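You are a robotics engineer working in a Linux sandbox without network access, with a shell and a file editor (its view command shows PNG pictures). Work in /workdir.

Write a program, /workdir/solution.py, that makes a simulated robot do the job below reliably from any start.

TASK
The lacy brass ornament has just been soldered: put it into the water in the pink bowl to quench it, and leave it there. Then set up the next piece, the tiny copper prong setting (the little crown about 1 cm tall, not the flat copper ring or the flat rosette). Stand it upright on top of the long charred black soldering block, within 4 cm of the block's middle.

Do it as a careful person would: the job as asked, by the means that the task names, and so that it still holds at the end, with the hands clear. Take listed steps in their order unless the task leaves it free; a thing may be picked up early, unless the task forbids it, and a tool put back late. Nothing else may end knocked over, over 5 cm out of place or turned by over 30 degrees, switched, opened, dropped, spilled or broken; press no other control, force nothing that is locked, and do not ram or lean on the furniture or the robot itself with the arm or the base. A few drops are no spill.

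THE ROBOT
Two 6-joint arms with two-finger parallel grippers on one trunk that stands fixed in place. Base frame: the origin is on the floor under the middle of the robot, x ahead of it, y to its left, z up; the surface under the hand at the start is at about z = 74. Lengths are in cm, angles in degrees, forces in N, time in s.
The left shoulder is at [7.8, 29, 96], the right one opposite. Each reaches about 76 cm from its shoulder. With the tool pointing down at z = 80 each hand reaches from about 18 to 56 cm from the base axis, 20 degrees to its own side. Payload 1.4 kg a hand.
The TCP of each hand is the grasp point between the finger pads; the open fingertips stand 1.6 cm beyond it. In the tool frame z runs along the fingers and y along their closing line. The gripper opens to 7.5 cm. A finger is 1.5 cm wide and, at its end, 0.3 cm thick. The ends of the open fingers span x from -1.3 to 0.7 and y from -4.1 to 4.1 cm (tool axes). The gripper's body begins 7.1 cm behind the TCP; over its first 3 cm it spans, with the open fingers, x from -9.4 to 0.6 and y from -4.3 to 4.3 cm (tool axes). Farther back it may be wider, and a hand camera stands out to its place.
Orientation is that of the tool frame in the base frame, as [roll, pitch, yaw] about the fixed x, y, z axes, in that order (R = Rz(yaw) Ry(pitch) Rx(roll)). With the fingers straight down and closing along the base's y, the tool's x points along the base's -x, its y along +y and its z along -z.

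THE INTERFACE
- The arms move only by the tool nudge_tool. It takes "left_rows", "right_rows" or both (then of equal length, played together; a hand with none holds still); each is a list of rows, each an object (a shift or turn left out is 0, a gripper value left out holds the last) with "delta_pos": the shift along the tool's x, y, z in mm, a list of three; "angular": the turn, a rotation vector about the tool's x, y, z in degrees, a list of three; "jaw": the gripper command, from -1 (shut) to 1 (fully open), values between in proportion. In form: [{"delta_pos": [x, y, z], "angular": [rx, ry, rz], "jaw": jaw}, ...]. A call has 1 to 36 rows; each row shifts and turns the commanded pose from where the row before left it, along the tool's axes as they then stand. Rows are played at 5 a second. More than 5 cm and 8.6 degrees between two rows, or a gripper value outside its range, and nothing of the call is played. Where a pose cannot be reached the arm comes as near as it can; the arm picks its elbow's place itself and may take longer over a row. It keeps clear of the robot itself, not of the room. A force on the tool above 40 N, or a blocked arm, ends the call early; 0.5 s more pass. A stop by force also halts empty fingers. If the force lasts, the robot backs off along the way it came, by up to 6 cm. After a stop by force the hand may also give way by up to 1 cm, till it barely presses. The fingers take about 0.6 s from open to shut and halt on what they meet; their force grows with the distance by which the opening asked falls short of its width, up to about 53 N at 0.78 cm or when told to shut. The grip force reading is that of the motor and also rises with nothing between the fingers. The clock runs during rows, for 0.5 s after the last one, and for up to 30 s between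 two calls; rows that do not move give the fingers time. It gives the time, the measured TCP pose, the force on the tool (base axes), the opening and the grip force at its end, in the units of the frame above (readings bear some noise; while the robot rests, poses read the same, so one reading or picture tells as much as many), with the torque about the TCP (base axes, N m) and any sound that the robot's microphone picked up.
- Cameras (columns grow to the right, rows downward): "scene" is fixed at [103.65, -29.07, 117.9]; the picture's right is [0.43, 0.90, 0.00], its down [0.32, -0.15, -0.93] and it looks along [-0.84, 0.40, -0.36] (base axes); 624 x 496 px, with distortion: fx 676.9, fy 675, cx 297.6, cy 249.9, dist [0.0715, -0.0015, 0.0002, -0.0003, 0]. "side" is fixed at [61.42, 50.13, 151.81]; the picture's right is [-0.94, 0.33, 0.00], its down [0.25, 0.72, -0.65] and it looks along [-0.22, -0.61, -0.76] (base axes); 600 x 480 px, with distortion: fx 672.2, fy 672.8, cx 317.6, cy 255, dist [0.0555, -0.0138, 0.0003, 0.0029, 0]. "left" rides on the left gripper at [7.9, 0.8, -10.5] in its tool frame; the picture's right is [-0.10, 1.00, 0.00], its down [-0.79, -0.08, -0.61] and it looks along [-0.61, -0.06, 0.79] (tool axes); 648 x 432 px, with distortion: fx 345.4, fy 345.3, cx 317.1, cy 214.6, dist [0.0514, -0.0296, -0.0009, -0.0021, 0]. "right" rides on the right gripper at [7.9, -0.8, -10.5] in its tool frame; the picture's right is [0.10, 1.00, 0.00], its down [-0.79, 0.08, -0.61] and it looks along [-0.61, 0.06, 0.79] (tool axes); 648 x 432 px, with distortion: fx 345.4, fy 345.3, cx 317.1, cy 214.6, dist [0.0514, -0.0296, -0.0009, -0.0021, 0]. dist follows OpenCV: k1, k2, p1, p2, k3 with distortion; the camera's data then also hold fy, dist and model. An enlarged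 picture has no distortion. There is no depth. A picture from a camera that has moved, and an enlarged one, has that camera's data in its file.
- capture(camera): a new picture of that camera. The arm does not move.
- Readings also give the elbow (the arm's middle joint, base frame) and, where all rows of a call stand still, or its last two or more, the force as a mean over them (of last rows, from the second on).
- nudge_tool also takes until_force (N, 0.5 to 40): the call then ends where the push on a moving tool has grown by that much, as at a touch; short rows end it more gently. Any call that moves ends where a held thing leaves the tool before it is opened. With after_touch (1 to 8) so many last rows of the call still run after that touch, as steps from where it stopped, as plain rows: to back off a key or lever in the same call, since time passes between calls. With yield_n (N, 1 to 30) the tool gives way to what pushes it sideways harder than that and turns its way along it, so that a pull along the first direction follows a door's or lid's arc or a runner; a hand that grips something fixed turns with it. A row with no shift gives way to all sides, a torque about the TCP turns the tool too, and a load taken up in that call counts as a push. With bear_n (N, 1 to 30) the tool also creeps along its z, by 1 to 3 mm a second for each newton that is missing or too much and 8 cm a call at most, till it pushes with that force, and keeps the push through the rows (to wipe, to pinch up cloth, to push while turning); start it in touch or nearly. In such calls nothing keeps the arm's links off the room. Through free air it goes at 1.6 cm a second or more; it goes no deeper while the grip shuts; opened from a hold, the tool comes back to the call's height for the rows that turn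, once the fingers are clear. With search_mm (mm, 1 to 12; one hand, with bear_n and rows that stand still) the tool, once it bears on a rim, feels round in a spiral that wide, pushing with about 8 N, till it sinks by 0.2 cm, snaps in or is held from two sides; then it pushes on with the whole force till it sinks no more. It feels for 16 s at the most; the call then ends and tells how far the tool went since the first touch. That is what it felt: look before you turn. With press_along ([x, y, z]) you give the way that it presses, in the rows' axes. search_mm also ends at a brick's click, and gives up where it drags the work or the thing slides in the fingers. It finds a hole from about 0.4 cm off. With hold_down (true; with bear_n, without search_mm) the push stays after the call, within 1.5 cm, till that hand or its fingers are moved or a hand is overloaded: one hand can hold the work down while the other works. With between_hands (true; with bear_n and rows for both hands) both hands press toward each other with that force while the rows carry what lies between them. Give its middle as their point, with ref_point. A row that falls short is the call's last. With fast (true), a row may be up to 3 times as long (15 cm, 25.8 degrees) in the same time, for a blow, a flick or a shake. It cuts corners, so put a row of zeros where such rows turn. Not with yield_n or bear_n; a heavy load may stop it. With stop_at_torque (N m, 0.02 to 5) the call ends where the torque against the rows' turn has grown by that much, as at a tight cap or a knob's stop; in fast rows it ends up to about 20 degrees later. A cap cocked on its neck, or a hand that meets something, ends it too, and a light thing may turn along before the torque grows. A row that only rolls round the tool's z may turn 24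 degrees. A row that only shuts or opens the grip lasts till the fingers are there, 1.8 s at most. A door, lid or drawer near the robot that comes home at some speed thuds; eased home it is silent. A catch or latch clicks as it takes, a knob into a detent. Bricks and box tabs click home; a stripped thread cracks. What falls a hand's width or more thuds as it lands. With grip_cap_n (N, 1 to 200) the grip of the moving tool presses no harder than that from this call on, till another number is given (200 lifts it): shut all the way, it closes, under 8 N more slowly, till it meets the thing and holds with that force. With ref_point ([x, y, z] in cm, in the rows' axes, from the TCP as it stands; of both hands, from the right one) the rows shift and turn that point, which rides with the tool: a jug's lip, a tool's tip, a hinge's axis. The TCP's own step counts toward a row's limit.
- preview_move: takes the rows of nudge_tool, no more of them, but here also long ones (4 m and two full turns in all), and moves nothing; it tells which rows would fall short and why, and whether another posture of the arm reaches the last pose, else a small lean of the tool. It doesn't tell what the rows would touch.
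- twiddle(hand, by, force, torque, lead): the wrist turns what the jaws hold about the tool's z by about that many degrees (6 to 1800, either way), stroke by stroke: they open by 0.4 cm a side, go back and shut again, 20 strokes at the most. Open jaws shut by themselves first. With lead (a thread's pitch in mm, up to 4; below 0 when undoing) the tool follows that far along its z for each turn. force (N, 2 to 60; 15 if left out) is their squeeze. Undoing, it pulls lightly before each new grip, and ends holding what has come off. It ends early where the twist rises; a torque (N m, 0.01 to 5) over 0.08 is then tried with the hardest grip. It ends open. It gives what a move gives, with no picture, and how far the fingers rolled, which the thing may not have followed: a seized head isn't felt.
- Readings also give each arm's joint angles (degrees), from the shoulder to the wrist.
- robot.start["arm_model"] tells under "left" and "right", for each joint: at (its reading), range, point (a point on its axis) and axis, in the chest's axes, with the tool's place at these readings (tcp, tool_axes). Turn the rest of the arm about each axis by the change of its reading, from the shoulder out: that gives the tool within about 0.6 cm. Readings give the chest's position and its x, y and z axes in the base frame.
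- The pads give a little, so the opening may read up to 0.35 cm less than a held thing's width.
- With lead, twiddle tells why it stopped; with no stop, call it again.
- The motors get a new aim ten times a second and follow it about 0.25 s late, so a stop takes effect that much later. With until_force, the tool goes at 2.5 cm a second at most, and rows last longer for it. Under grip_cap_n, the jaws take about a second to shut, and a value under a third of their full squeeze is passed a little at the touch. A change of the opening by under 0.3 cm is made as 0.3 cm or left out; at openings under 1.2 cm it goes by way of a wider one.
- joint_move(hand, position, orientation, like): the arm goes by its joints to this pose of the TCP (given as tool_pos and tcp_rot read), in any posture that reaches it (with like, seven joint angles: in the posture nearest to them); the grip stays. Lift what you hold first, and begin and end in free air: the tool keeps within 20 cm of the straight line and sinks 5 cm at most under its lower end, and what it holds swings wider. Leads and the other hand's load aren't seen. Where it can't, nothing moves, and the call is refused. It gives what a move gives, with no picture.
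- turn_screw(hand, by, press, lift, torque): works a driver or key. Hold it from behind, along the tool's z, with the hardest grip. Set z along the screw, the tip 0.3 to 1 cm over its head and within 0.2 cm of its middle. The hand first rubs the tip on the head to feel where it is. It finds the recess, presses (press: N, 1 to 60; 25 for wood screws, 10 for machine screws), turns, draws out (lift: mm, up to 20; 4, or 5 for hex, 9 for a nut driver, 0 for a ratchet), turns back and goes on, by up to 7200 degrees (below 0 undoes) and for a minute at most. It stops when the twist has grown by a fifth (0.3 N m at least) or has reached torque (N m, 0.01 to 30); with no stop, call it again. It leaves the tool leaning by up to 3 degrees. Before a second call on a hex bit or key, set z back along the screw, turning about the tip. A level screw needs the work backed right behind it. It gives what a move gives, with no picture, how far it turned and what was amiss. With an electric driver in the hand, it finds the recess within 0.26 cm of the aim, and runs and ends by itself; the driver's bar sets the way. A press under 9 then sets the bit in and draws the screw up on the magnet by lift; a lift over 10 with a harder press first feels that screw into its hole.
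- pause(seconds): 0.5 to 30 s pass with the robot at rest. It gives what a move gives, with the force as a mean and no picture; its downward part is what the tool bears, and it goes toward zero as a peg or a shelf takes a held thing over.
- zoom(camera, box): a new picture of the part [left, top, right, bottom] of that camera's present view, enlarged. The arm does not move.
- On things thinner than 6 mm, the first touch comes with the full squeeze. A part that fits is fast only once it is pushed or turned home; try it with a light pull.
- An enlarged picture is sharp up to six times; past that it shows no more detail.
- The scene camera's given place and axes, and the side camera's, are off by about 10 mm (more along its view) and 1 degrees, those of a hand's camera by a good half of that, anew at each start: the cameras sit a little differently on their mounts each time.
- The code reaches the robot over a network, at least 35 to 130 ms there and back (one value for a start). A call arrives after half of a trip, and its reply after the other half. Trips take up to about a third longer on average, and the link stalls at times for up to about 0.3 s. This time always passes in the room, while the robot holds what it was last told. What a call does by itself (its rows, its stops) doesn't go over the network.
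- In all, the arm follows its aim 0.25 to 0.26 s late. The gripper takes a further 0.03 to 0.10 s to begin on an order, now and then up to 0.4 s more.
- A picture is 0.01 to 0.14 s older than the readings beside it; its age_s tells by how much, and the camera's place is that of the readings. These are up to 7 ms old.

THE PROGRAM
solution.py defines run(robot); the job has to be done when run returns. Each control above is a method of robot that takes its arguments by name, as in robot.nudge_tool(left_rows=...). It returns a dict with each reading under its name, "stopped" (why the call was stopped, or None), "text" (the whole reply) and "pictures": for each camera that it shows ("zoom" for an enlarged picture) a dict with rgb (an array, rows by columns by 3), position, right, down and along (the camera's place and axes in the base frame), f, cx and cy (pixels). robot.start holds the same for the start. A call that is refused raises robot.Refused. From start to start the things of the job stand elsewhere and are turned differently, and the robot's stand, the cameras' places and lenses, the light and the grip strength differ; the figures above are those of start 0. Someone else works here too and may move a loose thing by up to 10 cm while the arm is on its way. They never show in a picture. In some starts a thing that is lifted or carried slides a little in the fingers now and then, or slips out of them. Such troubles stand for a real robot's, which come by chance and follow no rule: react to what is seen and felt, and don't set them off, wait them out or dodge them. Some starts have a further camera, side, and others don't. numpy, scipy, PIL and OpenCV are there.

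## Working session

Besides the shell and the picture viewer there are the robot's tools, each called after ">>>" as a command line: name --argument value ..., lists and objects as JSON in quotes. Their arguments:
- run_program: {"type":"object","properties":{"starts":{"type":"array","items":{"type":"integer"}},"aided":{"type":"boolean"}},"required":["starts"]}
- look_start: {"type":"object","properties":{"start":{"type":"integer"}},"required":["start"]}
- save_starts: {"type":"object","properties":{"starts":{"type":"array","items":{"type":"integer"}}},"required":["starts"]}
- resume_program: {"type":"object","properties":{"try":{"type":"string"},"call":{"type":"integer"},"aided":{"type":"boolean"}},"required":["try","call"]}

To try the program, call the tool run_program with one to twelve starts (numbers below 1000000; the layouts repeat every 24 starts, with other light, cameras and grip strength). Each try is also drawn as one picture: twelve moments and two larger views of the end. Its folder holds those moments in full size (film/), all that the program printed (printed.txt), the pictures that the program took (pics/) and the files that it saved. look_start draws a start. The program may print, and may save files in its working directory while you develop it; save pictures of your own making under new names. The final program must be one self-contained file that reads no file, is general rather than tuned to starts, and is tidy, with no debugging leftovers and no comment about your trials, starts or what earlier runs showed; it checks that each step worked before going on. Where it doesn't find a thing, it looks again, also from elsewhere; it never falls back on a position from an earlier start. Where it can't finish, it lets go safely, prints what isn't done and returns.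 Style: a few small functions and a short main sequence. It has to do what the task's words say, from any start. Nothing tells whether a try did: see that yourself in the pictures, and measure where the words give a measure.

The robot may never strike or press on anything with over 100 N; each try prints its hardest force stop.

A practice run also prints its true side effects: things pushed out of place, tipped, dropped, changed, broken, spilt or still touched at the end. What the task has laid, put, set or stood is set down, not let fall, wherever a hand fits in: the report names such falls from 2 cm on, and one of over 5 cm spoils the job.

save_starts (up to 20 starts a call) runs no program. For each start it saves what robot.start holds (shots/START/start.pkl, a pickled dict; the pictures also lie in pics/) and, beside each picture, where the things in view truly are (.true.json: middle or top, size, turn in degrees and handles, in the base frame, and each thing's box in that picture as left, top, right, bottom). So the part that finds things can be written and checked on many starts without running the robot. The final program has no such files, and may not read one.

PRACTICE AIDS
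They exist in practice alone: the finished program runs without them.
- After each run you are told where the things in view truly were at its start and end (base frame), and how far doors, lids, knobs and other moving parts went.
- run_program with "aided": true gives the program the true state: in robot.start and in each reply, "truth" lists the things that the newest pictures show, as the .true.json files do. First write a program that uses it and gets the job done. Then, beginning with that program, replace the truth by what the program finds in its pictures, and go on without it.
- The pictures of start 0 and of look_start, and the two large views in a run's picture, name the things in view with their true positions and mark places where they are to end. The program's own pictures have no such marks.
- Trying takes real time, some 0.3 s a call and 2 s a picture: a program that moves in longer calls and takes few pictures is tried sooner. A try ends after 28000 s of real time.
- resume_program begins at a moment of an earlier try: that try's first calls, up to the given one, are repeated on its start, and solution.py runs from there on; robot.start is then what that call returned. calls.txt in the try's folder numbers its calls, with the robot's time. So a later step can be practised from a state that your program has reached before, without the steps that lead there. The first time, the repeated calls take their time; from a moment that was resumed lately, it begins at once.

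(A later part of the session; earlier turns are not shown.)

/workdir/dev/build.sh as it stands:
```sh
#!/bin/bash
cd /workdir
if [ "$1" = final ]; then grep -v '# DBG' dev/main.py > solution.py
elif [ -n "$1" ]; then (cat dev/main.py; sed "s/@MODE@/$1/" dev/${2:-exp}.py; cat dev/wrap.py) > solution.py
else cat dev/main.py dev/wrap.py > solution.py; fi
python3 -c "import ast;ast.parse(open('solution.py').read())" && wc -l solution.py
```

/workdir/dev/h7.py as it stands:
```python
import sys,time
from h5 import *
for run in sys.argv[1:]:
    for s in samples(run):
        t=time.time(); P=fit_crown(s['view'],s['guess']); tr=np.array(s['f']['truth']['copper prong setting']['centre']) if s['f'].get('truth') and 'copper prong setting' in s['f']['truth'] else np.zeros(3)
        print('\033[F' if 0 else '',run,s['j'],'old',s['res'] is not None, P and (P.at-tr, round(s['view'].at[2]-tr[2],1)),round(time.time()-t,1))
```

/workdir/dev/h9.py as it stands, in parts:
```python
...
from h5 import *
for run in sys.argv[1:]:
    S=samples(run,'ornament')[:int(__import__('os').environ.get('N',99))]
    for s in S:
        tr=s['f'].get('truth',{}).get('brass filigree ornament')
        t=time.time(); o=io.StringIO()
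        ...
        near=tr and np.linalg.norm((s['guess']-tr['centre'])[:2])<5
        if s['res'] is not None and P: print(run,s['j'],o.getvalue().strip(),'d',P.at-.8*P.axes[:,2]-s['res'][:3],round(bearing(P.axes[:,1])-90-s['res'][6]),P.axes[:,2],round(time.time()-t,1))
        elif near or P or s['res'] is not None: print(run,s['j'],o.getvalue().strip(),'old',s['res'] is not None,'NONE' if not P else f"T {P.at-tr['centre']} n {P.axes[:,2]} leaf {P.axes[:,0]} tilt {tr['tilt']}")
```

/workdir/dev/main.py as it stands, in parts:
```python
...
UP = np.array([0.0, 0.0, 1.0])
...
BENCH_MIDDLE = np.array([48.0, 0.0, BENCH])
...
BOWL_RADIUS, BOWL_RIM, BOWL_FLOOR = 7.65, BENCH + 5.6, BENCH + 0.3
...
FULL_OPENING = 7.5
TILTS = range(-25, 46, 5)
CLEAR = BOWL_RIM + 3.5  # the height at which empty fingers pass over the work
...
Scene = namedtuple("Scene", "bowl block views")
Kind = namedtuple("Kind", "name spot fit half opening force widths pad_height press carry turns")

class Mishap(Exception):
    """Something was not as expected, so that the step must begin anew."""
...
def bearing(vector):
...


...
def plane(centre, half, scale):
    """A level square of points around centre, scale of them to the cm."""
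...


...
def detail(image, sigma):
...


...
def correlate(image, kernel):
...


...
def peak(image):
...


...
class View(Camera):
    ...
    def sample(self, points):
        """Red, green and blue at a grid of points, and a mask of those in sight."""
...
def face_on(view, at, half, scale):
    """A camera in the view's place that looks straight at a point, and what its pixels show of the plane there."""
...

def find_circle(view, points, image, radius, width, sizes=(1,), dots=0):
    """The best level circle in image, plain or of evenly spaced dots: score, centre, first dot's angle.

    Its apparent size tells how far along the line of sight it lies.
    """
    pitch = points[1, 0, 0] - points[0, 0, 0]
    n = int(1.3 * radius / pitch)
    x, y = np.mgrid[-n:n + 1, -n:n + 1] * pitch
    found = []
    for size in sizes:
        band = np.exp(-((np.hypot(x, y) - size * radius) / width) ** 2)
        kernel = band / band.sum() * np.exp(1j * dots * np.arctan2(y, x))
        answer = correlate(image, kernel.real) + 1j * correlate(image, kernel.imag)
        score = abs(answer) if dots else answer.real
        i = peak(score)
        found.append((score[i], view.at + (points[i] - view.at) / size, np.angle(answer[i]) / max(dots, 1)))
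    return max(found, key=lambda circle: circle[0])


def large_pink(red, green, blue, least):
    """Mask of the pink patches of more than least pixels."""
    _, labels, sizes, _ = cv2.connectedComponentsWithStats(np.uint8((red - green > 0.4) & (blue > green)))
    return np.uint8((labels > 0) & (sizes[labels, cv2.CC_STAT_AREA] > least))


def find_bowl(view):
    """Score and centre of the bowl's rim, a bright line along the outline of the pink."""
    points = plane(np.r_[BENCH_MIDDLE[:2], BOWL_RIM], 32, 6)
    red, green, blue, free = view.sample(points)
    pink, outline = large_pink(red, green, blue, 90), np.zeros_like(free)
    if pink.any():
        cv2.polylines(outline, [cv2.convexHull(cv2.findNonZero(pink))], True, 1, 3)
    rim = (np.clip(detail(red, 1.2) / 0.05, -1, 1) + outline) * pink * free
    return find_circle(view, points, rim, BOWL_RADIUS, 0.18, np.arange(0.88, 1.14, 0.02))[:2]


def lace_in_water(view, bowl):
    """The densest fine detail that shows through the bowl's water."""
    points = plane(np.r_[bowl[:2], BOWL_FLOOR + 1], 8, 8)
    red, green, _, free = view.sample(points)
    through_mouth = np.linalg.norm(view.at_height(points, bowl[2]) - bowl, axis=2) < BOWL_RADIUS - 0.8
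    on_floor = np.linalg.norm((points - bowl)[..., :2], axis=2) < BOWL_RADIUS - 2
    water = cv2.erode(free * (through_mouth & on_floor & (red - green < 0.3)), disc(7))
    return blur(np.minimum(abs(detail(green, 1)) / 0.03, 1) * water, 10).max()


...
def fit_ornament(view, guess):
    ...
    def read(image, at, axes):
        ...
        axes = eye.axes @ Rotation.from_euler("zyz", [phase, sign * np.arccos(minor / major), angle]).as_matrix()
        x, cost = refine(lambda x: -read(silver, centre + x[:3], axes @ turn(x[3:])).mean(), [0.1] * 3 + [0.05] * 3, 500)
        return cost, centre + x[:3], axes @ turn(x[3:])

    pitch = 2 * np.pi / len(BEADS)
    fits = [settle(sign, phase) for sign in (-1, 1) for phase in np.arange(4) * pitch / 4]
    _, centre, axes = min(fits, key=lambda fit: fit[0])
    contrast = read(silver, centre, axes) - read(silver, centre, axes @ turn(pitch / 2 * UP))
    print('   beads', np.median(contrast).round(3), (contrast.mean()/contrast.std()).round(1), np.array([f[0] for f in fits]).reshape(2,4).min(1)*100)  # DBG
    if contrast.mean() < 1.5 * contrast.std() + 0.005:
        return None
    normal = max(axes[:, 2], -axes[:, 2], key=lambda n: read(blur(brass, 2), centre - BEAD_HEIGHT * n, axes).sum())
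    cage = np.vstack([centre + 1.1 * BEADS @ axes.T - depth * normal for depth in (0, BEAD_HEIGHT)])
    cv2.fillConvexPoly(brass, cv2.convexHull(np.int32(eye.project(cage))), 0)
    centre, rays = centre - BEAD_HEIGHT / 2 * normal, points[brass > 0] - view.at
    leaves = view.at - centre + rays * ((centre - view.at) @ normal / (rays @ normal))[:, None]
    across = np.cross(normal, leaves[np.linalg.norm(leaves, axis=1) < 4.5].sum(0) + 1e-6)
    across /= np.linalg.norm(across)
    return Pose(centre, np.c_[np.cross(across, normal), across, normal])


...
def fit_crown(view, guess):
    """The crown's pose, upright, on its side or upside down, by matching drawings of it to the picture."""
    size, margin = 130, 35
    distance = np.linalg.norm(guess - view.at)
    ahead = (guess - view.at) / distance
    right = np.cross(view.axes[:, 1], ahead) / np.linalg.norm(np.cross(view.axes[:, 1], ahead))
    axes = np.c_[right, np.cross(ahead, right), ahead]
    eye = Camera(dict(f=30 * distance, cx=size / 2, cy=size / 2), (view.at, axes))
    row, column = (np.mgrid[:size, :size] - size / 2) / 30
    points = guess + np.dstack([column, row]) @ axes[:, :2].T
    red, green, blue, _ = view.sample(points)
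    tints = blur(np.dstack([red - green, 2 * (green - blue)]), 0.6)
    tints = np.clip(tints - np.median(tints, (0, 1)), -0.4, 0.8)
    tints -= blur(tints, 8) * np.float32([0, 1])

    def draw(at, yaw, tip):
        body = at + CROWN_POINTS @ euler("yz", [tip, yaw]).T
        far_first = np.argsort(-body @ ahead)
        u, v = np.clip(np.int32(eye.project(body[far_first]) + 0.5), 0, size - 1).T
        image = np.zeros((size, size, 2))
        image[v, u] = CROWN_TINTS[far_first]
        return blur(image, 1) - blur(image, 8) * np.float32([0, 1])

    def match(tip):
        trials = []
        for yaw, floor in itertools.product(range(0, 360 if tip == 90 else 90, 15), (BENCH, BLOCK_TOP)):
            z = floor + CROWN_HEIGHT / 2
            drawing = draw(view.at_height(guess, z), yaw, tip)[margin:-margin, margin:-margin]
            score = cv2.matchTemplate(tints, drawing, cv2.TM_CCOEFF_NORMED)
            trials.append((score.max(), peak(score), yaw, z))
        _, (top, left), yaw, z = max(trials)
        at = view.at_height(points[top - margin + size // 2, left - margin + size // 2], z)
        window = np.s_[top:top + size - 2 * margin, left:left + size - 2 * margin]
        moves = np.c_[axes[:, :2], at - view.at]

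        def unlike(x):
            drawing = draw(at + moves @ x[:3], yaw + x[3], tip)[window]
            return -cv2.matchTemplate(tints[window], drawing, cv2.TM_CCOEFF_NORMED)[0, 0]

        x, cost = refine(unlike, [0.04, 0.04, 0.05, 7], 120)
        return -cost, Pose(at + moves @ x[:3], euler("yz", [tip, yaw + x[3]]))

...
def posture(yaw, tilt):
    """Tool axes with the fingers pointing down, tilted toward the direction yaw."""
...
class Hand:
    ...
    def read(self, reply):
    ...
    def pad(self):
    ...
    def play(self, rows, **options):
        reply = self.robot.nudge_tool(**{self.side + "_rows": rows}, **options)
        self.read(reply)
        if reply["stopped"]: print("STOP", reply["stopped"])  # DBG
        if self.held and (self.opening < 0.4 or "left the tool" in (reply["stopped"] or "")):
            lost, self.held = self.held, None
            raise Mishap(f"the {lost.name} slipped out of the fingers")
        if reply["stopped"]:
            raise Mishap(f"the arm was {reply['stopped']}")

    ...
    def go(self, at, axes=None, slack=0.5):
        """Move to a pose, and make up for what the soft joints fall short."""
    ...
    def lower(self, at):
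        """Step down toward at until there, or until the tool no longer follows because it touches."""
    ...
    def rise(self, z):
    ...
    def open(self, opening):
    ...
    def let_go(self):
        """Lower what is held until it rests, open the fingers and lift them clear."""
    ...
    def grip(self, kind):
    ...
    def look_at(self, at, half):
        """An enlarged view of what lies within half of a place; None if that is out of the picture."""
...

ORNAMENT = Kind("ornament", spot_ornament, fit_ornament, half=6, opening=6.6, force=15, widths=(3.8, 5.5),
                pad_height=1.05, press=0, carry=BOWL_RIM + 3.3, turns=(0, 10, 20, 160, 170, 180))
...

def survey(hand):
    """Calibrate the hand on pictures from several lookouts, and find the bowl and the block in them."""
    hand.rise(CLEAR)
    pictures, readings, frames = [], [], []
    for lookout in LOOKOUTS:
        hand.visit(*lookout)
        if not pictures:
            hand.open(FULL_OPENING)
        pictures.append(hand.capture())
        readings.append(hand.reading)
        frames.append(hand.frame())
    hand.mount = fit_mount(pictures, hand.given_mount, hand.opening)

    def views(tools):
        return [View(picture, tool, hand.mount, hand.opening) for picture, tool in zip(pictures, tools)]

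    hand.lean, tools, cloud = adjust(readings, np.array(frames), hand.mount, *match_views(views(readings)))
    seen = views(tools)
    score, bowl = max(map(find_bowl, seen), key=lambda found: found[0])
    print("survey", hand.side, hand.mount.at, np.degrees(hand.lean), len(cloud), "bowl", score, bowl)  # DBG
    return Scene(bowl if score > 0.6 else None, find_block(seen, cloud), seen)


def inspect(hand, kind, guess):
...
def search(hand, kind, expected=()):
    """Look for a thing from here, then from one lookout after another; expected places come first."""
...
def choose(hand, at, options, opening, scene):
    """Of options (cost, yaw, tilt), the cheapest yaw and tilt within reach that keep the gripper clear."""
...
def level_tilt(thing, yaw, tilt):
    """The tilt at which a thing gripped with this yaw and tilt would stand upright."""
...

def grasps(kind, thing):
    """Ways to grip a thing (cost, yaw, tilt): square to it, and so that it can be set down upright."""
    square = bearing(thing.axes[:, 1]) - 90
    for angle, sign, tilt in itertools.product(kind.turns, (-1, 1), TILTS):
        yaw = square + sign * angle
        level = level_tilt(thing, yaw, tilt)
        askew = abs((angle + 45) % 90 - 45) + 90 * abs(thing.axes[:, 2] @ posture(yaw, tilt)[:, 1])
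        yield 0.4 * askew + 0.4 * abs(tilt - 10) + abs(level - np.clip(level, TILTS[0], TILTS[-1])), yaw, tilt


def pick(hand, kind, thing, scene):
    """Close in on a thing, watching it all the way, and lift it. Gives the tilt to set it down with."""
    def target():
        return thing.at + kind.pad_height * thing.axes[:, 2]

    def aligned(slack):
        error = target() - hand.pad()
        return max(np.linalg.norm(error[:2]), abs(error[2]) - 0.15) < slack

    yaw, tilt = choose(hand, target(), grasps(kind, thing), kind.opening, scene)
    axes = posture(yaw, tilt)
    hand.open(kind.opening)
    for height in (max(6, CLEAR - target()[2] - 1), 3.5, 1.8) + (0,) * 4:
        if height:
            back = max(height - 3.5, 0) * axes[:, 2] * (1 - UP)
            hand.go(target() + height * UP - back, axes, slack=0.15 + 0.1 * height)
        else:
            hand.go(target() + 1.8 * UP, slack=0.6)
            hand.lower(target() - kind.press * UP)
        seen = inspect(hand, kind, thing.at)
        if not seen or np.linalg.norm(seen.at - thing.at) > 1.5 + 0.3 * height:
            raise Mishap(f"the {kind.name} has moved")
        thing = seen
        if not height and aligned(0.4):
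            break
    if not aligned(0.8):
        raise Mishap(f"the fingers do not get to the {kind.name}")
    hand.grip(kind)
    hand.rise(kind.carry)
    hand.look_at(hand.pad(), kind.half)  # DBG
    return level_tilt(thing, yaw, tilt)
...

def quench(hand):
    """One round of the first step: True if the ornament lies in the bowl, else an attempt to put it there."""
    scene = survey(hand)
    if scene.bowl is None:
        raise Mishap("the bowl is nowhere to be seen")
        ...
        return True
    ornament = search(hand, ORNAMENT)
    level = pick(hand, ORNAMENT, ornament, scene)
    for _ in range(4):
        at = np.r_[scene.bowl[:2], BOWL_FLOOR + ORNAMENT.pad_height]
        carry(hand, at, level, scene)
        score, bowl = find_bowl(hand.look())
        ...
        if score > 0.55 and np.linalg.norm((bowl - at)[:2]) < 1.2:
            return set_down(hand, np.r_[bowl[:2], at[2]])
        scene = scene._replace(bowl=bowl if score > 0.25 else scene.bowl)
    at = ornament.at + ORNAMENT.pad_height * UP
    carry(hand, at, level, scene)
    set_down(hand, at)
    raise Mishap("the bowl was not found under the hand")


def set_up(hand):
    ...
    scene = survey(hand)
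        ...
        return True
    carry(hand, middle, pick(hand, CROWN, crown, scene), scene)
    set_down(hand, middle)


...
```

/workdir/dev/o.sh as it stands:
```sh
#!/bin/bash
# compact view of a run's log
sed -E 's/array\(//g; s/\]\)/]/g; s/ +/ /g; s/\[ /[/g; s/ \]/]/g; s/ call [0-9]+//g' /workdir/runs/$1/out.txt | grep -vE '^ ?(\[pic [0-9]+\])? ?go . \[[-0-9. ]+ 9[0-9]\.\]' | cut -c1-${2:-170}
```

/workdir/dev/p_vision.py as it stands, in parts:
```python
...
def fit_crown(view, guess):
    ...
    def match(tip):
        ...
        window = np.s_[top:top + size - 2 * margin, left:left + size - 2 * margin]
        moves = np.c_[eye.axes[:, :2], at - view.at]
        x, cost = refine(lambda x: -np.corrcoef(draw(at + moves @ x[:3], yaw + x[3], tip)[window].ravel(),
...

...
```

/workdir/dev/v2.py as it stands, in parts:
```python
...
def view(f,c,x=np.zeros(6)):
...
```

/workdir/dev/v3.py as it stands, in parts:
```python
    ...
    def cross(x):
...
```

```bash
cd /workdir/dev && python3 - <<'E'
s=open('main.py').read()
s=s.replace('''    print('   beads', np.median(contrast).round(3), (contrast.mean()/contrast.std()).round(1), np.array([f[0] for f in fits]).reshape(2,4).min(1)*100)  # DBG
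    if contrast.mean() < 1.5 * contrast.std() + 0.005:
''','''    print('   beads', np.sort(contrast)[[-6, -10, -14]], contrast.mean().round(2), np.array([f[0] for f in fits]).reshape(2,4).min(1)*100)  # DBG
    if contrast.mean() < 0.1:
''')
open('main.py','w').write(s)
s=open('h9.py').read()
s=s.replace("        elif near or","        elif not near and not P: neg.append(o.getvalue().split(']')[1].split()[0] if o.getvalue() else '-')\n        elif near or").replace("    for s in S:","    neg=[]\n    for s in S:")+"    print('neg',neg)\n"
s=s.replace("if s['res'] is not None and P: print","if s['res'] is not None and P: Q and print").replace("for run in sys","Q=0\nfor run in sys")
open('h9.py','w').write(s)
E
N=45 python3 h9.py 010_start11 010_start13 010_start16 | cut -c1-200
```

```text
010_start11 19 beads [0.47 0.43 0.43] 0.4 [-23.14 -31.65] old False T [0.22 0.37 0.06] n [-0.82  0.18  0.55] leaf [-0.29 -0.95 -0.12] tilt 57
010_start11 23 beads [0.51 0.41 0.39] 0.38 [-22.43 -31.33] old False T [0.28 0.14 0.02] n [-0.81  0.19  0.56] leaf [-0.3  -0.95 -0.1 ] tilt 57
010_start11 26 beads [0.48 0.45 0.36] 0.38 [-27.13 -29.91] old False T [ 0.24  0.33 -0.02] n [-0.81  0.19  0.55] leaf [-0.29 -0.95 -0.1 ] tilt 57
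010_start11 29 beads [0.52 0.48 0.4 ] 0.43 [-26.14 -33.82] old False T [ 0.55  0.26 -0.04] n [-0.82  0.18  0.55] leaf [-0.29 -0.95 -0.12] tilt 57
010_start11 31 beads [0.52 0.41 0.37] 0.42 [-20.11 -31.82] old False T [0.35 0.43 0.01] n [-0.82  0.19  0.55] leaf [-0.29 -0.95 -0.11] tilt 57
010_start11 35 beads [0.49 0.44 0.42] 0.41 [-23.22 -31.88] old False T [ 0.29  0.45 -0.07] n [-0.81  0.19  0.56] leaf [-0.29 -0.95 -0.1 ] tilt 57
010_start11 38 beads [0.47 0.4  0.3 ] 0.3 [-13.69 -24.81] old False T [ 0.68  0.57 -0.26] n [-0.81  0.19  0.55] leaf [-0.25 -0.97 -0.03] tilt 57
010_start11 41 beads [0.42 0.36 0.15] 0.21 [-13.76 -15.94] old False T [-0.69  1.05  0.42] n [ 0.83 -0.15 -0.53] leaf [ 0.3  -0.69  0.66] tilt 57
010_start11 43 beads [0.57 0.49 0.44] 0.42 [-29.8  -32.15] old False T [0.22 0.37 0.31] n [-0.83  0.16  0.54] leaf [-0.27 -0.95 -0.13] tilt 57
010_start11 47 beads [0.47 0.43 0.3 ] 0.33 [-20.04 -27.51] old False T [ 0.11  0.34 -0.15] n [-0.81  0.18  0.55] leaf [-0.37 -0.89 -0.25] tilt 57
010_start11 55 beads [0.48 0.45 0.42] 0.41 [-22.98 -32.36] old False T [0.23 0.4  0.01] n [-0.82  0.18  0.55] leaf [-0.29 -0.95 -0.11] tilt 57
010_start11 60 beads [0.53 0.43 0.38] 0.38 [-23.41 -30.99] old False T [0.35 0.22 0.05] n [-0.81  0.18  0.55] leaf [-0.29 -0.95 -0.12] tilt 57
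010_start11 63 beads [0.49 0.46 0.36] 0.39 [-27.36 -30.53] old False T [ 0.28  0.31 -0.03] n [-0.81  0.18  0.56] leaf [-0.29 -0.95 -0.11] tilt 57
010_start11 66 beads [0.52 0.47 0.39] 0.42 [-25.72 -33.17] old False T [0.62 0.28 0.06] n [-0.82  0.18  0.54] leaf [-0.29 -0.95 -0.12] tilt 57
010_start11 68 beads [0.51 0.41 0.37] 0.42 [-20.2  -31.64] old False T [0.44 0.29 0.02] n [-0.82  0.19  0.55] leaf [-0.3  -0.95 -0.11] tilt 57
010_start11 72 beads [0.49 0.44 0.42] 0.41 [-23.68 -32.31] old False T [0.22 0.42 0.09] n [-0.81  0.18  0.55] leaf [-0.29 -0.95 -0.11] tilt 57
010_start11 75 beads [0.46 0.33 0.19] 0.25 [-13.82 -19.64] old False T [ 0.66  0.59 -0.27] n [-0.81  0.19  0.55] leaf [-0.16 -0.98  0.11] tilt 57
010_start11 78 beads [0.41 0.38 0.28] 0.23 [-11.84 -17.82] old False T [ 0.45  0.75 -0.29] n [-0.82  0.17  0.55] leaf [-0.   -0.96  0.29] tilt 57
neg ['0.01', '0.02', '0.01', '0.0', '0.0', '0.01', '0.01', '0.0', '0.01', '0.01', '0.04', '0.01', '0.0', '0.01', '0.0', '0.01', '0.01', '0.0', '0.0', '0.01', '0.01', '0.01']
010_start13 19 beads [0.56 0.29 0.11] 0.28 [-19.62 -27.78] old False T [-0.23  0.68  0.02] n [-0.99 -0.05 -0.12] leaf [ 0.05 -1.   -0.03] tilt 97
010_start13 22 beads [0.46 0.26 0.09] 0.25 [-14.78 -21.63] old False T [ 0.1   0.67 -0.43] n [-0.99 -0.06 -0.11] leaf [ 0.08 -0.98 -0.17] tilt 97
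010_start13 25 beads [0.49 0.19 0.09] 0.25 [-19.17 -25.77] old False T [-0.3   0.59  0.04] n [-0.99 -0.05 -0.13] leaf [ 0.06 -1.   -0.04] tilt 97
010_start13 31 beads [0.5  0.3  0.12] 0.29 [-17.71 -27.84] old False T [-0.04  0.65  0.16] n [-0.99 -0.05 -0.13] leaf [ 0.07 -0.99 -0.11] tilt 97
010_start13 35 beads [0.53 0.3  0.12] 0.28 [-19.31 -28.  ] old False T [-0.18  0.75 -0.04] n [-0.99 -0.05 -0.12] leaf [ 0.06 -1.   -0.06] tilt 97
010_start13 40 beads [0.57 0.32 0.12] 0.29 [-20.2  -28.57] old False T [-0.31  0.6   0.21] n [-0.99 -0.05 -0.12] leaf [ 0.04 -0.99  0.1 ] tilt 97
010_start13 43 beads [0.58 0.25 0.09] 0.28 [-19.1  -24.48] old False T [-0.27  0.56  0.12] n [-0.99 -0.05 -0.13] leaf [ 0.09 -0.94 -0.32] tilt 97
010_start13 52 beads [0.56 0.26 0.11] 0.28 [-19.67 -27.64] old False T [-0.13  0.66 -0.04] n [-0.99 -0.05 -0.12] leaf [ 0.05 -1.   -0.03] tilt 97
010_start13 55 beads [0.47 0.23 0.09] 0.27 [-20.07 -25.23] old False T [-0.15  0.55  0.03] n [-0.99 -0.05 -0.13] leaf [ 0.07 -0.98 -0.19] tilt 97
010_start13 58 beads [0.5  0.2  0.11] 0.26 [-19.26 -25.84] old False T [-0.33  0.59  0.13] n [-0.99 -0.05 -0.13] leaf [ 0.06 -1.   -0.04] tilt 97
010_start13 63 beads [0.52 0.31 0.13] 0.29 [-18.21 -28.03] old False T [-0.05  0.68  0.04] n [-0.99 -0.04 -0.12] leaf [ 0.06 -0.99 -0.09] tilt 97
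010_start13 67 beads [0.57 0.28 0.11] 0.28 [-19.01 -27.84] old False T [-0.1   0.72 -0.11] n [-0.99 -0.05 -0.12] leaf [ 0.06 -1.   -0.04] tilt 97
010_start13 72 beads [0.58 0.31 0.12] 0.28 [-16.19 -28.01] old False T [-0.24  0.58  0.1 ] n [-0.99 -0.05 -0.12] leaf [ 0.04 -1.    0.08] tilt 97
010_start13 75 beads [0.6 0.3 0.1] 0.28 [-19.64 -24.28] old False T [-0.29  0.42  0.1 ] n [-0.99 -0.05 -0.12] leaf [ 0.08 -0.95 -0.31] tilt 97
010_start13 84 beads [0.57 0.28 0.1 ] 0.28 [-19.77 -27.88] old False T [-0.25  0.62  0.1 ] n [-0.99 -0.05 -0.12] leaf [ 0.05 -1.   -0.05] tilt 97
010_start13 87 beads [0.46 0.22 0.11] 0.26 [-19.63 -24.91] old False T [-0.1   0.55  0.02] n [-0.99 -0.05 -0.13] leaf [ 0.07 -0.98 -0.2 ] tilt 97
neg ['0.01', '0.01', '0.01', '0.0', '-', '-', '0.01', '0.0', '0.02', '0.01', '0.0', '0.01', '0.02', '0.01', '0.0', '-', '0.01', '0.01', '0.01', '0.01', '0.0', '0.01', '0.02', '0.01']
010_start16 19 beads [0.66 0.34 0.17] 0.3 [-20.04 -23.18] old False T [0.42 0.95 0.09] n [-0.99  0.14 -0.03] leaf [-0.14 -0.99  0.07] tilt 92
010_start16 23 beads [0.59 0.37 0.08] 0.29 [-20.16 -22.41] old False T [0.27 0.79 0.37] n [-0.99  0.14 -0.03] leaf [-0.14 -0.99 -0.04] tilt 92
010_start16 27 beads [0.68 0.34 0.19] 0.3 [-20.88 -23.11] old False T [0.35 1.22 0.15] n [-0.99  0.13 -0.04] leaf [-0.13 -0.98  0.15] tilt 92
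010_start16 29 beads [0.67 0.33 0.23] 0.3 [-15.86 -24.35] old False T [0.79 0.56 0.5 ] n [-0.99  0.15 -0.05] leaf [-0.16 -0.98  0.14] tilt 92
010_start16 33 beads [0.72 0.34 0.08] 0.29 [-19.92 -22.61] old False T [0.59 0.51 0.21] n [-0.99  0.14 -0.05] leaf [-0.14 -0.98 -0.12] tilt 92
010_start16 37 beads [0.63 0.34 0.18] 0.29 [-20.06 -22.82] old False T [0.35 0.94 0.24] n [-0.99  0.14 -0.04] leaf [-0.15 -0.99  0.07] tilt 92
010_start16 40 beads [0.18 0.09 0.02] 0.06 [-5.05 -9.41] old False NONE
010_start16 45 beads [0.65 0.36 0.22] 0.33 [-18.91 -25.67] old False T [0.46 1.4  0.43] n [-0.99  0.12 -0.05] leaf [-0.13 -0.98  0.17] tilt 92
010_start16 57 beads [0.62 0.34 0.17] 0.29 [-19.85 -22.75] old False T [0.28 0.92 0.26] n [-0.99  0.14 -0.04] leaf [-0.14 -0.99  0.04] tilt 92
010_start16 61 beads [0.59 0.36 0.07] 0.29 [-20.95 -22.26] old False T [0.32 0.79 0.21] n [-0.99  0.14 -0.02] leaf [-0.14 -0.99 -0.04] tilt 92
010_start16 65 beads [0.63 0.32 0.13] 0.29 [-20.96 -22.9 ] old False T [0.23 1.19 0.36] n [-0.99  0.13 -0.04] leaf [-0.14 -0.98  0.15] tilt 92
010_start16 67 beads [0.67 0.33 0.19] 0.31 [-19.73 -24.22] old False T [0.72 0.58 0.53] n [-0.99  0.16 -0.05] leaf [-0.16 -0.98  0.15] tilt 92
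010_start16 72 beads [0.71 0.32 0.1 ] 0.28 [-12.79 -22.43] old False T [0.52 0.49 0.23] n [-0.99  0.15 -0.05] leaf [-0.14 -0.98 -0.12] tilt 92
010_start16 75 beads [0.63 0.32 0.15] 0.28 [-19.98 -22.45] old False T [0.42 1.02 0.21] n [-0.99  0.13 -0.04] leaf [-0.13 -0.99  0.04] tilt 92
neg ['0.01', '0.02', '0.0', '0.01', '-', '-', '-', '0.0', '0.02', '0.0', '-', '0.01', '0.03', '0.0', '0.01', '0.01', '-', '0.01', '0.01', '-', '-', '-', '0.0', '0.0', '0.02', '0.0']
```

```bash
cd /workdir/dev && python3 - <<'E'
s=open('main.py').read()
def rep(a,b):
    global s
    assert s.count(a)==1,(s.count(a),a)
    s=s.replace(a,b)
rep("if contrast.mean() < 0.1:","if contrast.mean() < 0.12:")
rep("""np.sort(contrast)[[-6, -10, -14]], contrast.mean().round(2), np.array([f[0] for f in fits]).reshape(2,4).min(1)*100)""","contrast.mean().round(2))")
rep('''    across = np.cross(normal, leaves[''','''    normal = normal * np.copysign(1, normal[2])
    across = np.cross(normal, leaves[''')
# bowl circle without the dots option
old=s[s.index('def find_circle('):s.index('def large_pink(')]
rep(old,'')
old=s[s.index('def find_bowl('):s.index('def lace_in_water(')]
rep(old,'''def find_bowl(view):
    """Score and centre of the bowl's rim, a bright circle along the outline of the pink."""
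    points = plane(np.r_[BENCH_MIDDLE[:2], BOWL_RIM], 32, 6)
    red, green, blue, free = view.sample(points)
    pink, outline = large_pink(red, green, blue, 90), np.zeros_like(free)
    if pink.any():
        cv2.polylines(outline, [cv2.convexHull(cv2.findNonZero(pink))], True, 1, 3)
    rim = (np.clip(detail(red, 1.2) / 0.05, -1, 1) + outline) * pink * free
    found = []
    for size in np.arange(0.88, 1.14, 0.02):
        band = np.exp(-((np.hypot(*np.mgrid[-59:60, -59:60]) / 6 - size * BOWL_RADIUS) / 0.18) ** 2)
        score = correlate(rim, band / band.sum())
        found.append((score.max(), view.at + (points[peak(score)] - view.at) / size))
    return max(found, key=lambda circle: circle[0])


''')
# crown uses face_on
old=s[s.index('    size, margin = 130, 35'):s.index('    red, green, blue, _ = view.sample(points)\n    tints')]
rep(old,'''    eye, points = face_on(view, guess, 2.2, 30)
    size, margin = len(points), 36
''')
rep("np.argsort(-body @ ahead)","np.argsort(-body @ eye.axes[:, 2])")
rep("moves = np.c_[axes[:, :2], at - view.at]","moves = np.c_[eye.axes[:, :2], at - view.at]")
rep('"name spot fit half opening force widths pad_height press carry turns"','"name spot fit half opening force widths bulge hang press carry"')
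old=s[s.index('ORNAMENT = Kind('):s.index('def survey(')]
rep(old,'''ORNAMENT = Kind("ornament", spot_ornament, fit_ornament, half=6, opening=FULL_OPENING, force=15, widths=(3.8, 7),
                bulge=0.8, hang=1.05, press=0, carry=BOWL_RIM + 2.2)
CROWN = Kind("crown", spot_crown, fit_crown, half=2.6, opening=3.2, force=12, widths=(0.55, 1.7),
             bulge=0, hang=0.7, press=1.7, carry=BOWL_RIM + 1)


''')
old=s[s.index('def grasps('):s.index('def quench(')]
rep(old,'''def grasps(kind, thing):
    """Ways to grip a thing (cost, yaw, tilt): by plain sides, and so that it can be set down upright."""
    for yaw, tilt in itertools.product(range(0, 360, 4), TILTS):
        x, y, z = abs(posture(yaw, tilt)[:, 1] @ thing.axes)
        level = level_tilt(thing, yaw, tilt)
        askew = 25 * (x if kind.bulge else min(x, y)) + 70 * z
        yield askew + 0.4 * abs(tilt - 10) + 0.7 * abs(level - np.clip(level, TILTS[0], TILTS[-1])), yaw, tilt


def pick(hand, kind, thing, scene):
    """Close in on a thing, watching it all the way, and lift it. Gives the tilt to set it down with."""
    yaw, tilt = choose(hand, thing.at + 0.25 * UP, grasps(kind, thing), kind.opening, scene)
    axes = posture(yaw, tilt)

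    def target(height=0):
        return thing.at + (height + 0.25) * UP + kind.bulge * (thing.axes[:, 0] @ axes[:, 1]) * axes[:, 1]

    hand.open(kind.opening)
    for height in (max(6, CLEAR - target()[2] - 1), 3.5, 1.8) + (0,) * 4:
        if height:
            back = max(height - 3.5, 0) * axes[:, 2] * (1 - UP)
            hand.go(target(height) - back, axes, slack=0.15 + 0.1 * height)
        else:
            hand.go(target(1.8), slack=0.6)
            hand.lower(target(-kind.press))
        seen = inspect(hand, kind, thing.at)
        if not seen or np.linalg.norm(seen.at - thing.at) > 1.5 + 0.3 * height:
            raise Mishap(f"the {kind.name} has moved")
        thing = seen
        if np.linalg.norm(target() - hand.pad()) < 0.42:
            break
    if np.linalg.norm(target() - hand.pad()) > 0.9:
        raise Mishap(f"the fingers do not get to the {kind.name}")
    hand.grip(kind._replace(hang=kind.hang + kind.half / 2 * np.hypot(*thing.axes[:2, 2])))
    hand.rise(kind.carry + hand.held.hang)
    hand.look_at(hand.pad(), kind.half)  # DBG
    return level_tilt(thing, yaw, tilt)


def carry(hand, at, level, scene):
    """Bring the held thing over a place, as level as the arm's reach allows."""
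    options = [(abs(tilt - level), bearing(at - hand.base) + angle, tilt)
               for angle in range(-75, 76, 15) for tilt in [*TILTS, np.clip(level, TILTS[0], TILTS[-1])]]
    axes = posture(*choose(hand, at + hand.held.hang * UP, options, hand.opening + 1.8, scene))
    hand.go(np.r_[at[:2], hand.held.carry + hand.held.hang], axes)
    hand.look_at(hand.pad(), hand.held.half)  # DBG


def set_down(hand, at):
    """Lower the held thing on to a place, and let go of it there."""
    hand.go(at + (hand.held.hang + 1.7) * UP, slack=0.4)
    hand.let_go()


''')
rep('''    ornament = search(hand, ORNAMENT)
''','''    ornament = search(hand, ORNAMENT)
    if np.linalg.norm(ornament.at - np.r_[scene.bowl[:2], BOWL_FLOOR]) < BOWL_RADIUS - 2:
        return True
''')
rep("at = np.r_[scene.bowl[:2], BOWL_FLOOR + ORNAMENT.pad_height]","at = np.r_[scene.bowl[:2], BOWL_FLOOR]")
rep("np.r_[bowl[:2], at[2]]","np.r_[bowl[:2], BOWL_FLOOR]")
rep('''    at = ornament.at + ORNAMENT.pad_height * UP
    carry(hand, at, level, scene)
    set_down(hand, at)
''','''    carry(hand, ornament.at, level, scene)
''')
rep('''    carry(hand, middle, pick(hand, CROWN, crown, scene), scene)
    set_down(hand, middle)''','''    carry(hand, scene.block.at, pick(hand, CROWN, crown, scene), scene)
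    set_down(hand, scene.block.at)''')
rep('''        if self.held and (self.opening < 0.4 or "left the tool" in (reply["stopped"] or "")):
''','''        stop = reply["stopped"] or ""
        if self.held and (self.opening < 0.4 or "left the tool" in stop):
''')
rep('''        if reply["stopped"]:
            raise Mishap(f"the arm was {reply['stopped']}")''','''        if stop and "left the tool" not in stop:
            raise Mishap(f"the arm was {stop}")''')
open('main.py','w').write(s)
E
./build.sh both; python3 h7.py 008_start2 | paste - - | sed 's/array//g; s/np.float64//g' | head -5
```

```text
841 solution.py
   crown [0.21 0.21 0.19]	 008_start2 28 old False None 2.0
   crown [0.25 0.52 0.3 ]	 008_start2 29 old False None 2.1
   crown [0.91 0.71 0.86]	 008_start2 30 old True (([ 0.17,  0.92, -0.68]), (32.9)) 2.0
   crown [0.92 0.77 0.88]	 008_start2 31 old True (([ 0.15,  0.49, -0.22]), (15.0)) 2.0
   crown [0.93 0.9  0.89]	 008_start2 32 old True (([ 0.02,  0.33, -0.37]), (10.8)) 2.0
```

>>> run_program --starts '[9,13,16]' --aided true

```text
start 9: the program ran to its end; ended at 289 s after 223 calls; force stops 0; side effects: none; picture: runs/011_start9/film.png
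truly, at the start (base frame, cm): brass filigree ornament middle [40.4, -9.1, 78.2], turned -90.0 degrees; pink quench bowl middle [54.0, -13.0, 76.8], turned -90.0 degrees; copper prong setting middle [56.7, 5.8, 74.4], turned -104.0 degrees; charred soldering block middle [38.6, 1.8, 76.1], turned -90.0 degrees; flux brush middle [28.7, -11.4, 76.8], turned -91.0 degrees; round wooden block middle [35.3, -17.5, 78.1], turned -90.0 degrees; flux dish middle [28.9, -13.6, 75.5], turned -90.0 degrees; copper halo ring middle [28.5, -22.8, 74.1], turned -90.0 degrees; sooted clay tile middle [33.9, 2.4, 74.4], turned -90.0 degrees; steel binding wire middle [34.0, -26.0, 74.0], turned -90.0 degrees; broken black tile middle [43.7, 4.8, 74.4], turned -90.0 degrees; chain nose pliers handle middle [28.4, -31.7, 74.5], turned to 0.0 degrees (shut 0.0, open 35.0); jump ring middle [36.5, -30.2, 74.0], turned -90.0 degrees; chain nose pliers middle [31.2, -31.6, 74.5], turned -90.0 degrees; tiny copper rosette middle [48.5, -23.1, 74.1], turned -90.0 degrees; bent copper strip middle [34.6, -34.9, 74.0], turned -90.0 degrees
truly, at the end (base frame, cm): brass filigree ornament middle [53.9, -13.4, 75.3], turned -66.0 degrees; pink quench bowl middle [54.1, -13.2, 76.8], turned -90.0 degrees; copper prong setting middle [38.4, 1.8, 77.8], turned -41.0 degrees; charred soldering block middle [38.6, 1.7, 76.1], turned -90.0 degrees; chain nose pliers handle middle [28.4, -31.7, 74.5], turned to 0.0 degrees (shut 0.0, open 35.0); chain nose pliers middle [31.2, -31.6, 74.5], turned -90.0 degrees; bent copper strip middle [34.6, -34.9, 74.0], turned -90.0 degrees; jump ring middle [36.5, -30.2, 74.0], turned -90.0 degrees; brass square middle [36.6, -39.4, 74.0], turned -90.0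 degrees; bright copper wire middle [36.2, -41.4, 74.2], turned -90.0 degrees; steel binding wire middle [34.0, -26.0, 74.0], turned -90.0 degrees; copper halo ring middle [28.5, -22.8, 74.1], turned -90.0 degrees; fine copper wire middle [34.2, -43.3, 74.0], turned -90.0 degrees; thick copper wire middle [37.2, -41.9, 74.1], turned -90.0 degrees; bright copper wire middle [39.1, -38.9, 74.1], turned -90.0 degrees; round wooden block middle [35.3, -17.5, 78.1], turned -90.0 degrees
truly, parts that move: chain nose pliers handle turns from 0 (shut) to 35 (open) degrees: 0 at the start, 0 to 0 on the way, 0 at the end; blue lined tool drawer slides from 0 (shut) to 330 (open) mm: 0 at the start, 0 to 0 on the way, 0 at the end
! drop at [ 46.02 -10.26  82.75] 0.41510826980255816
! dropped on purpose
! drop at [48.68  3.71 81.79] 0.4659604260040392
! dropped on purpose
Done: the ornament lies in the water and the crown stands on the block.

start 13: the program ran to its end; ended at 240 s after 204 calls; force stops 0; side effects: crown piece was dropped, not set down; brass filigree ornament was let fall 7 cm into its place; picture: runs/011_start13/film.png
truly, at the start (base frame, cm): brass filigree ornament middle [35.4, -4.1, 78.2], turned -90.0 degrees; pink quench bowl middle [49.0, -8.0, 76.8], turned -90.0 degrees; copper prong setting middle [51.0, 10.5, 74.4], turned 176.0 degrees; charred soldering block middle [33.6, 6.8, 76.1], turned -90.0 degrees; round wooden block middle [30.3, -12.5, 78.1], turned -90.0 degrees; sooted clay tile middle [28.9, 7.4, 74.4], turned -90.0 degrees; broken black tile middle [38.7, 9.8, 74.4], turned -90.0 degrees; flux brush middle [23.7, -6.4, 76.8], turned -91.0 degrees; flux dish middle [23.9, -8.6, 75.5],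 turned -90.0 degrees; steel binding wire middle [29.0, -21.0, 74.0], turned -90.0 degrees; copper halo ring middle [23.5, -17.8, 74.1], turned -90.0 degrees; jump ring middle [31.5, -25.2, 74.0], turned -90.0 degrees; chain nose pliers handle middle [23.4, -26.7, 74.5], turned to 0.0 degrees (shut 0.0, open 35.0); chain nose pliers middle [26.2, -26.6, 74.5], turned -90.0 degrees; tiny copper rosette middle [43.5, -18.1, 74.1], turned -90.0 degrees; bent wire snippet middle [33.9, -27.7, 74.0], turned -90.0 degrees
truly, at the end (base frame, cm): brass filigree ornament middle [40.7, -8.4, 76.4], turned -92.0 degrees; pink quench bowl middle [49.0, -8.0, 76.8], turned -90.0 degrees; copper prong setting middle [51.0, 10.5, 74.4], turned 176.0 degrees; charred soldering block middle [33.6, 6.8, 76.1], turned -90.0 degrees; bright copper wire middle [31.2, -36.4, 74.2], turned -90.0 degrees; chain nose pliers middle [26.2, -26.6, 74.5], turned -90.0 degrees; clay crucible middle [35.5, -38.2, 75.4], turned -98.0 degrees; brass square middle [31.6, -34.4, 74.0], turned -90.0 degrees; bent copper strip middle [29.6, -29.9, 74.0], turned -90.0 degrees; thick copper wire middle [32.2, -36.9, 74.1], turned -90.0 degrees; fine copper wire middle [29.2, -38.3, 74.0], turned -90.0 degrees; bright copper wire middle [34.1, -33.9, 74.1], turned -90.0 degrees; chain nose pliers handle middle [23.4, -26.7, 74.5], turned to 0.0 degrees (shut 0.0, open 35.0); rusty chasing punch middle [29.4, -44.2, 74.6], turned -90.0 degrees; jump ring middle [31.5, -25.2, 74.0], turned -90.0 degrees; fine copper wire middle [30.1, -43.9, 74.0], turned -90.0 degrees
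truly, parts that move: chain nose pliers handle turns from 0 (shut) to 35 (open) degrees: 0 at the start, 0 to 0 on the way, 0 at the end; blue lined tool drawer slides from 0 (shut) to 330 (open) mm: 0 at the start, 0 to 0 on the way, 0 at the end
! drop at [41.68 -5.66 82.94] 0.4854168289189453
! dropped on purpose
! the ornament has moved
! the ornament has moved
! the ornament has moved
! the ornament has moved
! the ornament has moved
! the ornament has moved
! the ornament has moved
Not done: quenching the ornament and setting up the crown, since the ornament has moved.

start 16: the program ran to its end; ended at 540 s after 402 calls; force stops 0; side effects: none; picture: runs/011_start16/film.png
truly, at the start (base frame, cm): brass filigree ornament middle [40.4, -4.1, 78.2], turned -90.0 degrees; pink quench bowl middle [54.0, -8.0, 76.8], turned -90.0 degrees; copper prong setting middle [58.9, 3.9, 74.4], turned -163.0 degrees; charred soldering block middle [38.6, 6.8, 76.1], turned -90.0 degrees; round wooden block middle [35.3, -12.5, 78.1], turned -90.0 degrees; flux brush middle [28.7, -6.4, 76.8], turned -91.0 degrees; flux dish middle [28.9, -8.6, 75.5], turned -90.0 degrees; copper halo ring middle [28.5, -17.8, 74.1], turned -90.0 degrees; steel binding wire middle [34.0, -21.0, 74.0], turned -90.0 degrees; chain nose pliers handle middle [28.4, -26.7, 74.5], turned to 0.0 degrees (shut 0.0, open 35.0); jump ring middle [36.5, -25.2, 74.0], turned -90.0 degrees; chain nose pliers middle [31.2, -26.6, 74.5], turned -90.0 degrees; sooted clay tile middle [33.9, 7.4, 74.4], turned -90.0 degrees; bent copper strip middle [34.6, -29.9, 74.0], turned -90.0 degrees; tiny copper rosette middle [48.5, -18.1, 74.1], turned -90.0 degrees; fine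 copper wire middle [49.7, -23.0, 74.0], turned -90.0 degrees
truly, at the end (base frame, cm): brass filigree ornament middle [54.6, -7.7, 75.3], turned -43.0 degrees; pink quench bowl middle [54.0, -8.1, 76.8], turned -90.0 degrees; copper prong setting middle [67.0, 8.7, 74.4], turned -154.0 degrees; charred soldering block middle [38.6, 6.8, 76.1], turned -90.0 degrees; chain nose pliers middle [31.2, -26.6, 74.5], turned -90.0 degrees; chain nose pliers handle middle [28.4, -26.7, 74.5], turned to 0.0 degrees (shut 0.0, open 35.0); bent copper strip middle [34.6, -29.9, 74.0], turned -90.0 degrees; fine copper wire middle [34.2, -38.3, 74.0], turned -90.0 degrees; bright copper wire middle [36.2, -36.4, 74.2], turned -90.0 degrees; brass square middle [36.6, -34.4, 74.0], turned -90.0 degrees; thick copper wire middle [37.2, -36.9, 74.1], turned -90.0 degrees; clay crucible middle [40.5, -38.2, 75.4], turned -98.0 degrees; bright copper wire middle [39.1, -33.9, 74.1], turned -90.0 degrees; rusty chasing punch middle [34.4, -44.2, 74.6], turned -90.0 degrees; jump ring middle [36.5, -25.2, 74.0], turned -90.0 degrees; fine copper wire middle [35.1, -43.9, 74.0], turned -90.0 degrees
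truly, parts that move: chain nose pliers handle turns from 0 (shut) to 35 (open) degrees: 0 at the start, 0 to 0 on the way, 0 at the end; blue lined tool drawer slides from 0 (shut) to 330 (open) mm: 0 at the start, 0 to 0 on the way, 0 at the end; soldering tweezers leaf turns from 0 (shut) to 2 (open) degrees: -0 at the start, -0 to -0 on the way, -0 at the end
! drop at [47.25 -5.35 82.91] 0.49525213958461345
! dropped on purpose
! the crown has moved
! the crown has moved
! the crown has moved
! the crown has moved
! the crown has moved
! the crown has moved
! the crown has moved
! the crown has moved
Not done: setting up the crown, since the crown has moved.
```

```bash
cd /workdir && dev/o.sh 011_start13 170 | sed -n '/dropped on/,$p' | head -16;  echo; dev/o.sh 011_start16 170 | sed -n '/dropped on/,$p' | grep -v -e block -e lace | head -75
```

```text
! dropped on purpose
 [pic 16]survey right [7.69 -0.37 -10.] [-0.21 -0.77 0.81] 1020 bowl 1.3854343 [48.83 -8.33 79.6]
 block 0.97368014 [33.36 7.67 77.37] 99.0
 lace [0.18 0.19 0.22 0.2 0.19]
 [pic 17] [pic 18] beads 0.27
 seen ornament guess [40.38 -8.5 77.4] ([40.7 , -7.76, 76.42], [6.99, 2.39, -19.85], -74, [0.99, -0.06, 0.11])
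 choose [98.13 356. 45.] 106.0 crowding 0.15
 go r [38.88 -8.44 82.67] err [0.15 0.28 0.07] 0.8
 [pic 19] beads 0.18
 seen ornament guess [40.7 -7.76 76.42] ([39.31, -7.54, 76.13], [0.28, 0.62, -6.61], -175, [0.99, -0.05, 0.12])
 go r [39.26 -8.15 79.88] err [0.03 -0.02 -0.1] 0.8
 [pic 20] beads 0.15
 seen ornament guess [39.31 -7.54 76.13] ([39.27, -7.68, 76.05], [-0.03, 0.48, -3.73], -176, [0.99, -0.05, 0.11])
 go r [39.23 -8.25 78.1] err [0.09 0.08 0.18] 0.8
 [pic 21] beads 0.03
 seen ornament guess [39.27 -7.68 76.05] None

! dropped on purpose
 [pic 16]survey right [7.92 -0.64 -10.39] [2.91 -0.55 -3.17] 1227 bowl 1.4067646 [53.76 -8.23 80.14]
 [pic 17] [pic 18] beads 0.04
 seen ornament guess [34.38 -12. 77.4] None
 [pic 19] beads 0.44
 seen ornament guess [46.5 -5.12 77.4] ([45.78, -5.33, 79.18], [12.03, 5.12, -17.03], -81, [-0.85, 0.26, 0.45])
 choose [37.77 344. 40.] 40.2 crowding 0.0
 go r [44.01 -5.64 85.43] err [-0.03 0.01 -0.3] 0.6
 [pic 20] beads 0.32
 seen ornament guess [45.78 -5.33 79.18] ([45.69, -5.2 , 79.67], [1.71, 0.44, -5.46], -139, [-0.83, 0.32, 0.46])
 go r [45.48 -5.93 83.42] err [-0. -0.07 0.09] 0.7
 [pic 21] beads 0.3
 seen ornament guess [45.69 -5.2 79.67] ([45.8 , -5.35, 79.57], [0.32, 0.65, -3.94], -126, [-0.83, 0.31, 0.46])
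 go r [45.58 -6.11 81.62] err [0.16 0.14 0.17] 0.7
 [pic 22] beads 0.27
 seen ornament guess [45.8 -5.35 79.57] ([45.77, -5.29, 79.53], [0.03, 0.68, -2.25], -155, [-0.83, 0.32, 0.46])
 go r [45.57 -5.98 81.58] err [0.17 0.01 0.2] 1
 lower [81.79 81.31 80.85 80.41 80. 79.8] err [-0.03 -0.09 0.02]
 [pic 23] beads 0.27
 seen ornament guess [45.77 -5.29 79.53] ([45.79, -5.29, 79.56], [0.24, 0.79, -0.25], -90, [-0.82, 0.37, 0.43])
 grip 6.58
 go r [45.52 -6.03 85.56] err [-0.14 -0.09 -0.39] 0.7
 [pic 24] choose [39.19 24.52 15.] 39.2 crowding 0.0
 go r [53.76 -8.23 85.56] err [0.08 0.15 0.41] 0.7
 [pic 25] [pic 26] bowl 0.7644132 [54.3 -8.11 79.9]
 go r [54.3 -8.11 79.76] err [0.04 0.19 0.31] 0.8
 lower [80.06 79.73 79.16 78.78 78.32 77.99 77.45 77.06 76.85 76.85 76.71 76.66 76.29 75.4 75.4 75.37 75.35 75.24] err [0.63 0.32 2.3]
 [pic 27] go r [54.92 -7.56 83.1] err [0.16 -0.04 0.44] 0.6
 [pic 32]survey right [7.89 -0.65 -10.33] [2.93 -0.71 -3.35] 1112 bowl 1.493528 [53.92 -8.39 80.14]
 [pic 37]survey left [7.98 1.03 -9.9] [3.07 -1.18 1.22] 1684 bowl 1.3525255 [53.46 -7.56 80.07]
 [pic 38] [pic 39] crown [0.17 0.39 0.23]
 seen crown guess [38.43 6.49 77.84] None
 [pic 40] crown [0.92 0.8 0.86]
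 seen crown guess [58.5 4.12 74.45] ([59.51, 4. , 73.59], [25.56, -6.51, -22.55], 18, [0., 0., 1.])
 choose [12.19 288. 40.] 14.5 crowding 0.0
 go l [58.57 6.91 82.1] err [0.11 0.03 0.11] 0.7
 [pic 41] crown [0.93 0.8 0.9]
 seen crown guess [59.51 4. 73.59] ([59.24, 4.05, 74.44], [0.56, -2.89, -7.77], 17, [0., 0., 1.])
 go l [59.24 4.05 78.19] err [-0.02 0.09 0.05] 0.8
 [pic 42] crown [0.64 0.6 0.56]
 seen crown guess [59.24 4.05 74.44] None
! the crown has moved
 go l [59.17 4.15 83.1] err [-0.1 0.1 -0.2] 0.7
 [pic 47]survey left [7.98 1.03 -9.9] [3.24 -1.09 1.03] 1917 bowl 1.3490883 [53.47 -7.72 80.08]
 [pic 48] [pic 49] crown [0.18 0.19 0.15]
 seen crown guess [38.36 6.6 77.85] None
 [pic 50] crown [0.89 0.77 0.85]
 seen crown guess [66.5 8.88 74.45] ([67.81, 8.77, 73.62], [34.02, -1.35, -22.58], 26, [0., 0., 1.])
 choose [23.24 4. 45.] 24.4 crowding 0.0
 go l [64.47 8.54 82.1] err [-0.47 -0.33 0.3] 0.8
 [pic 51] crown [0.94 0.73 0.88]
 seen crown guess [67.81 8.77 73.62] ([67.29, 9.42, 74.22], [3.28, 1.21, -8.18], 24, [0., 0., 1.])
 go l [67.29 9.42 77.97] err [0.23 0.14 0.07] 0.8
 [pic 52] crown [0.95 0.71 0.89]
 seen crown guess [67.29 9.42 74.22] ([67.25, 9.35, 74.15], [-0.26, -0.2 , -3.88], 24, [0., 0., 1.])
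 go l [67.25 9.35 76.2] err [-0.01 0.03 -0.02] 0.7
 [pic 53] crown [0.95 -0.06 0.89]
 seen crown guess [67.25 9.35 74.15] ([67.24, 9.2 , 74.1], [-0. , -0.18, -2.09], 24, [0., 0., 1.])
 go l [67.24 9.2 76.15] err [0. 0.18 0.04] 1
 lower [76.18 75.43 75.06 74.74 74.57 74.56 74.53 74.53] err [0.28 -0. 1.97]
 [pic 54] crown [-0. -0. -0.]
 seen crown guess [67.24 9.2 74.1] None
! the crown has moved
 go l [67.56 9.04 83.1] err [0.02 0. 0.24] 0.6
 [pic 59]survey left [7.98 1.03 -9.9] [3.19 -1.11 1.2] 1855 bowl 1.2961742 [53.47 -7.73 80.08]
 [pic 60] [pic 61] crown [0.18 0.21 0.15]
 seen crown guess [38.34 6.62 77.84] None
 [pic 62] crown [0.89 0.77 0.85]
 seen crown guess [66.62 9. 74.45] ([67.53, 8.92, 73.91], [33.91, -1.3 , -22.45], 24, [0., 0., 1.])
 choose [22.51 4. 45.] 23.7 crowding 0.0
 go l [64.39 8.7 82.1] err [-0.34 -0.6 0.19] 0.8
 [pic 63] crown [0.94 0.74 0.89]
 seen crown guess [67.53 8.92 73.91] ([67.45, 9.41, 74.16], [3.4 , 1.3 , -8.13], 24, [0., 0., 1.])
 go l [67.45 9.41 77.91] err [0.31 0.29 0.02] 0.8
 [pic 64] crown [0.95 0.71 0.89]
```

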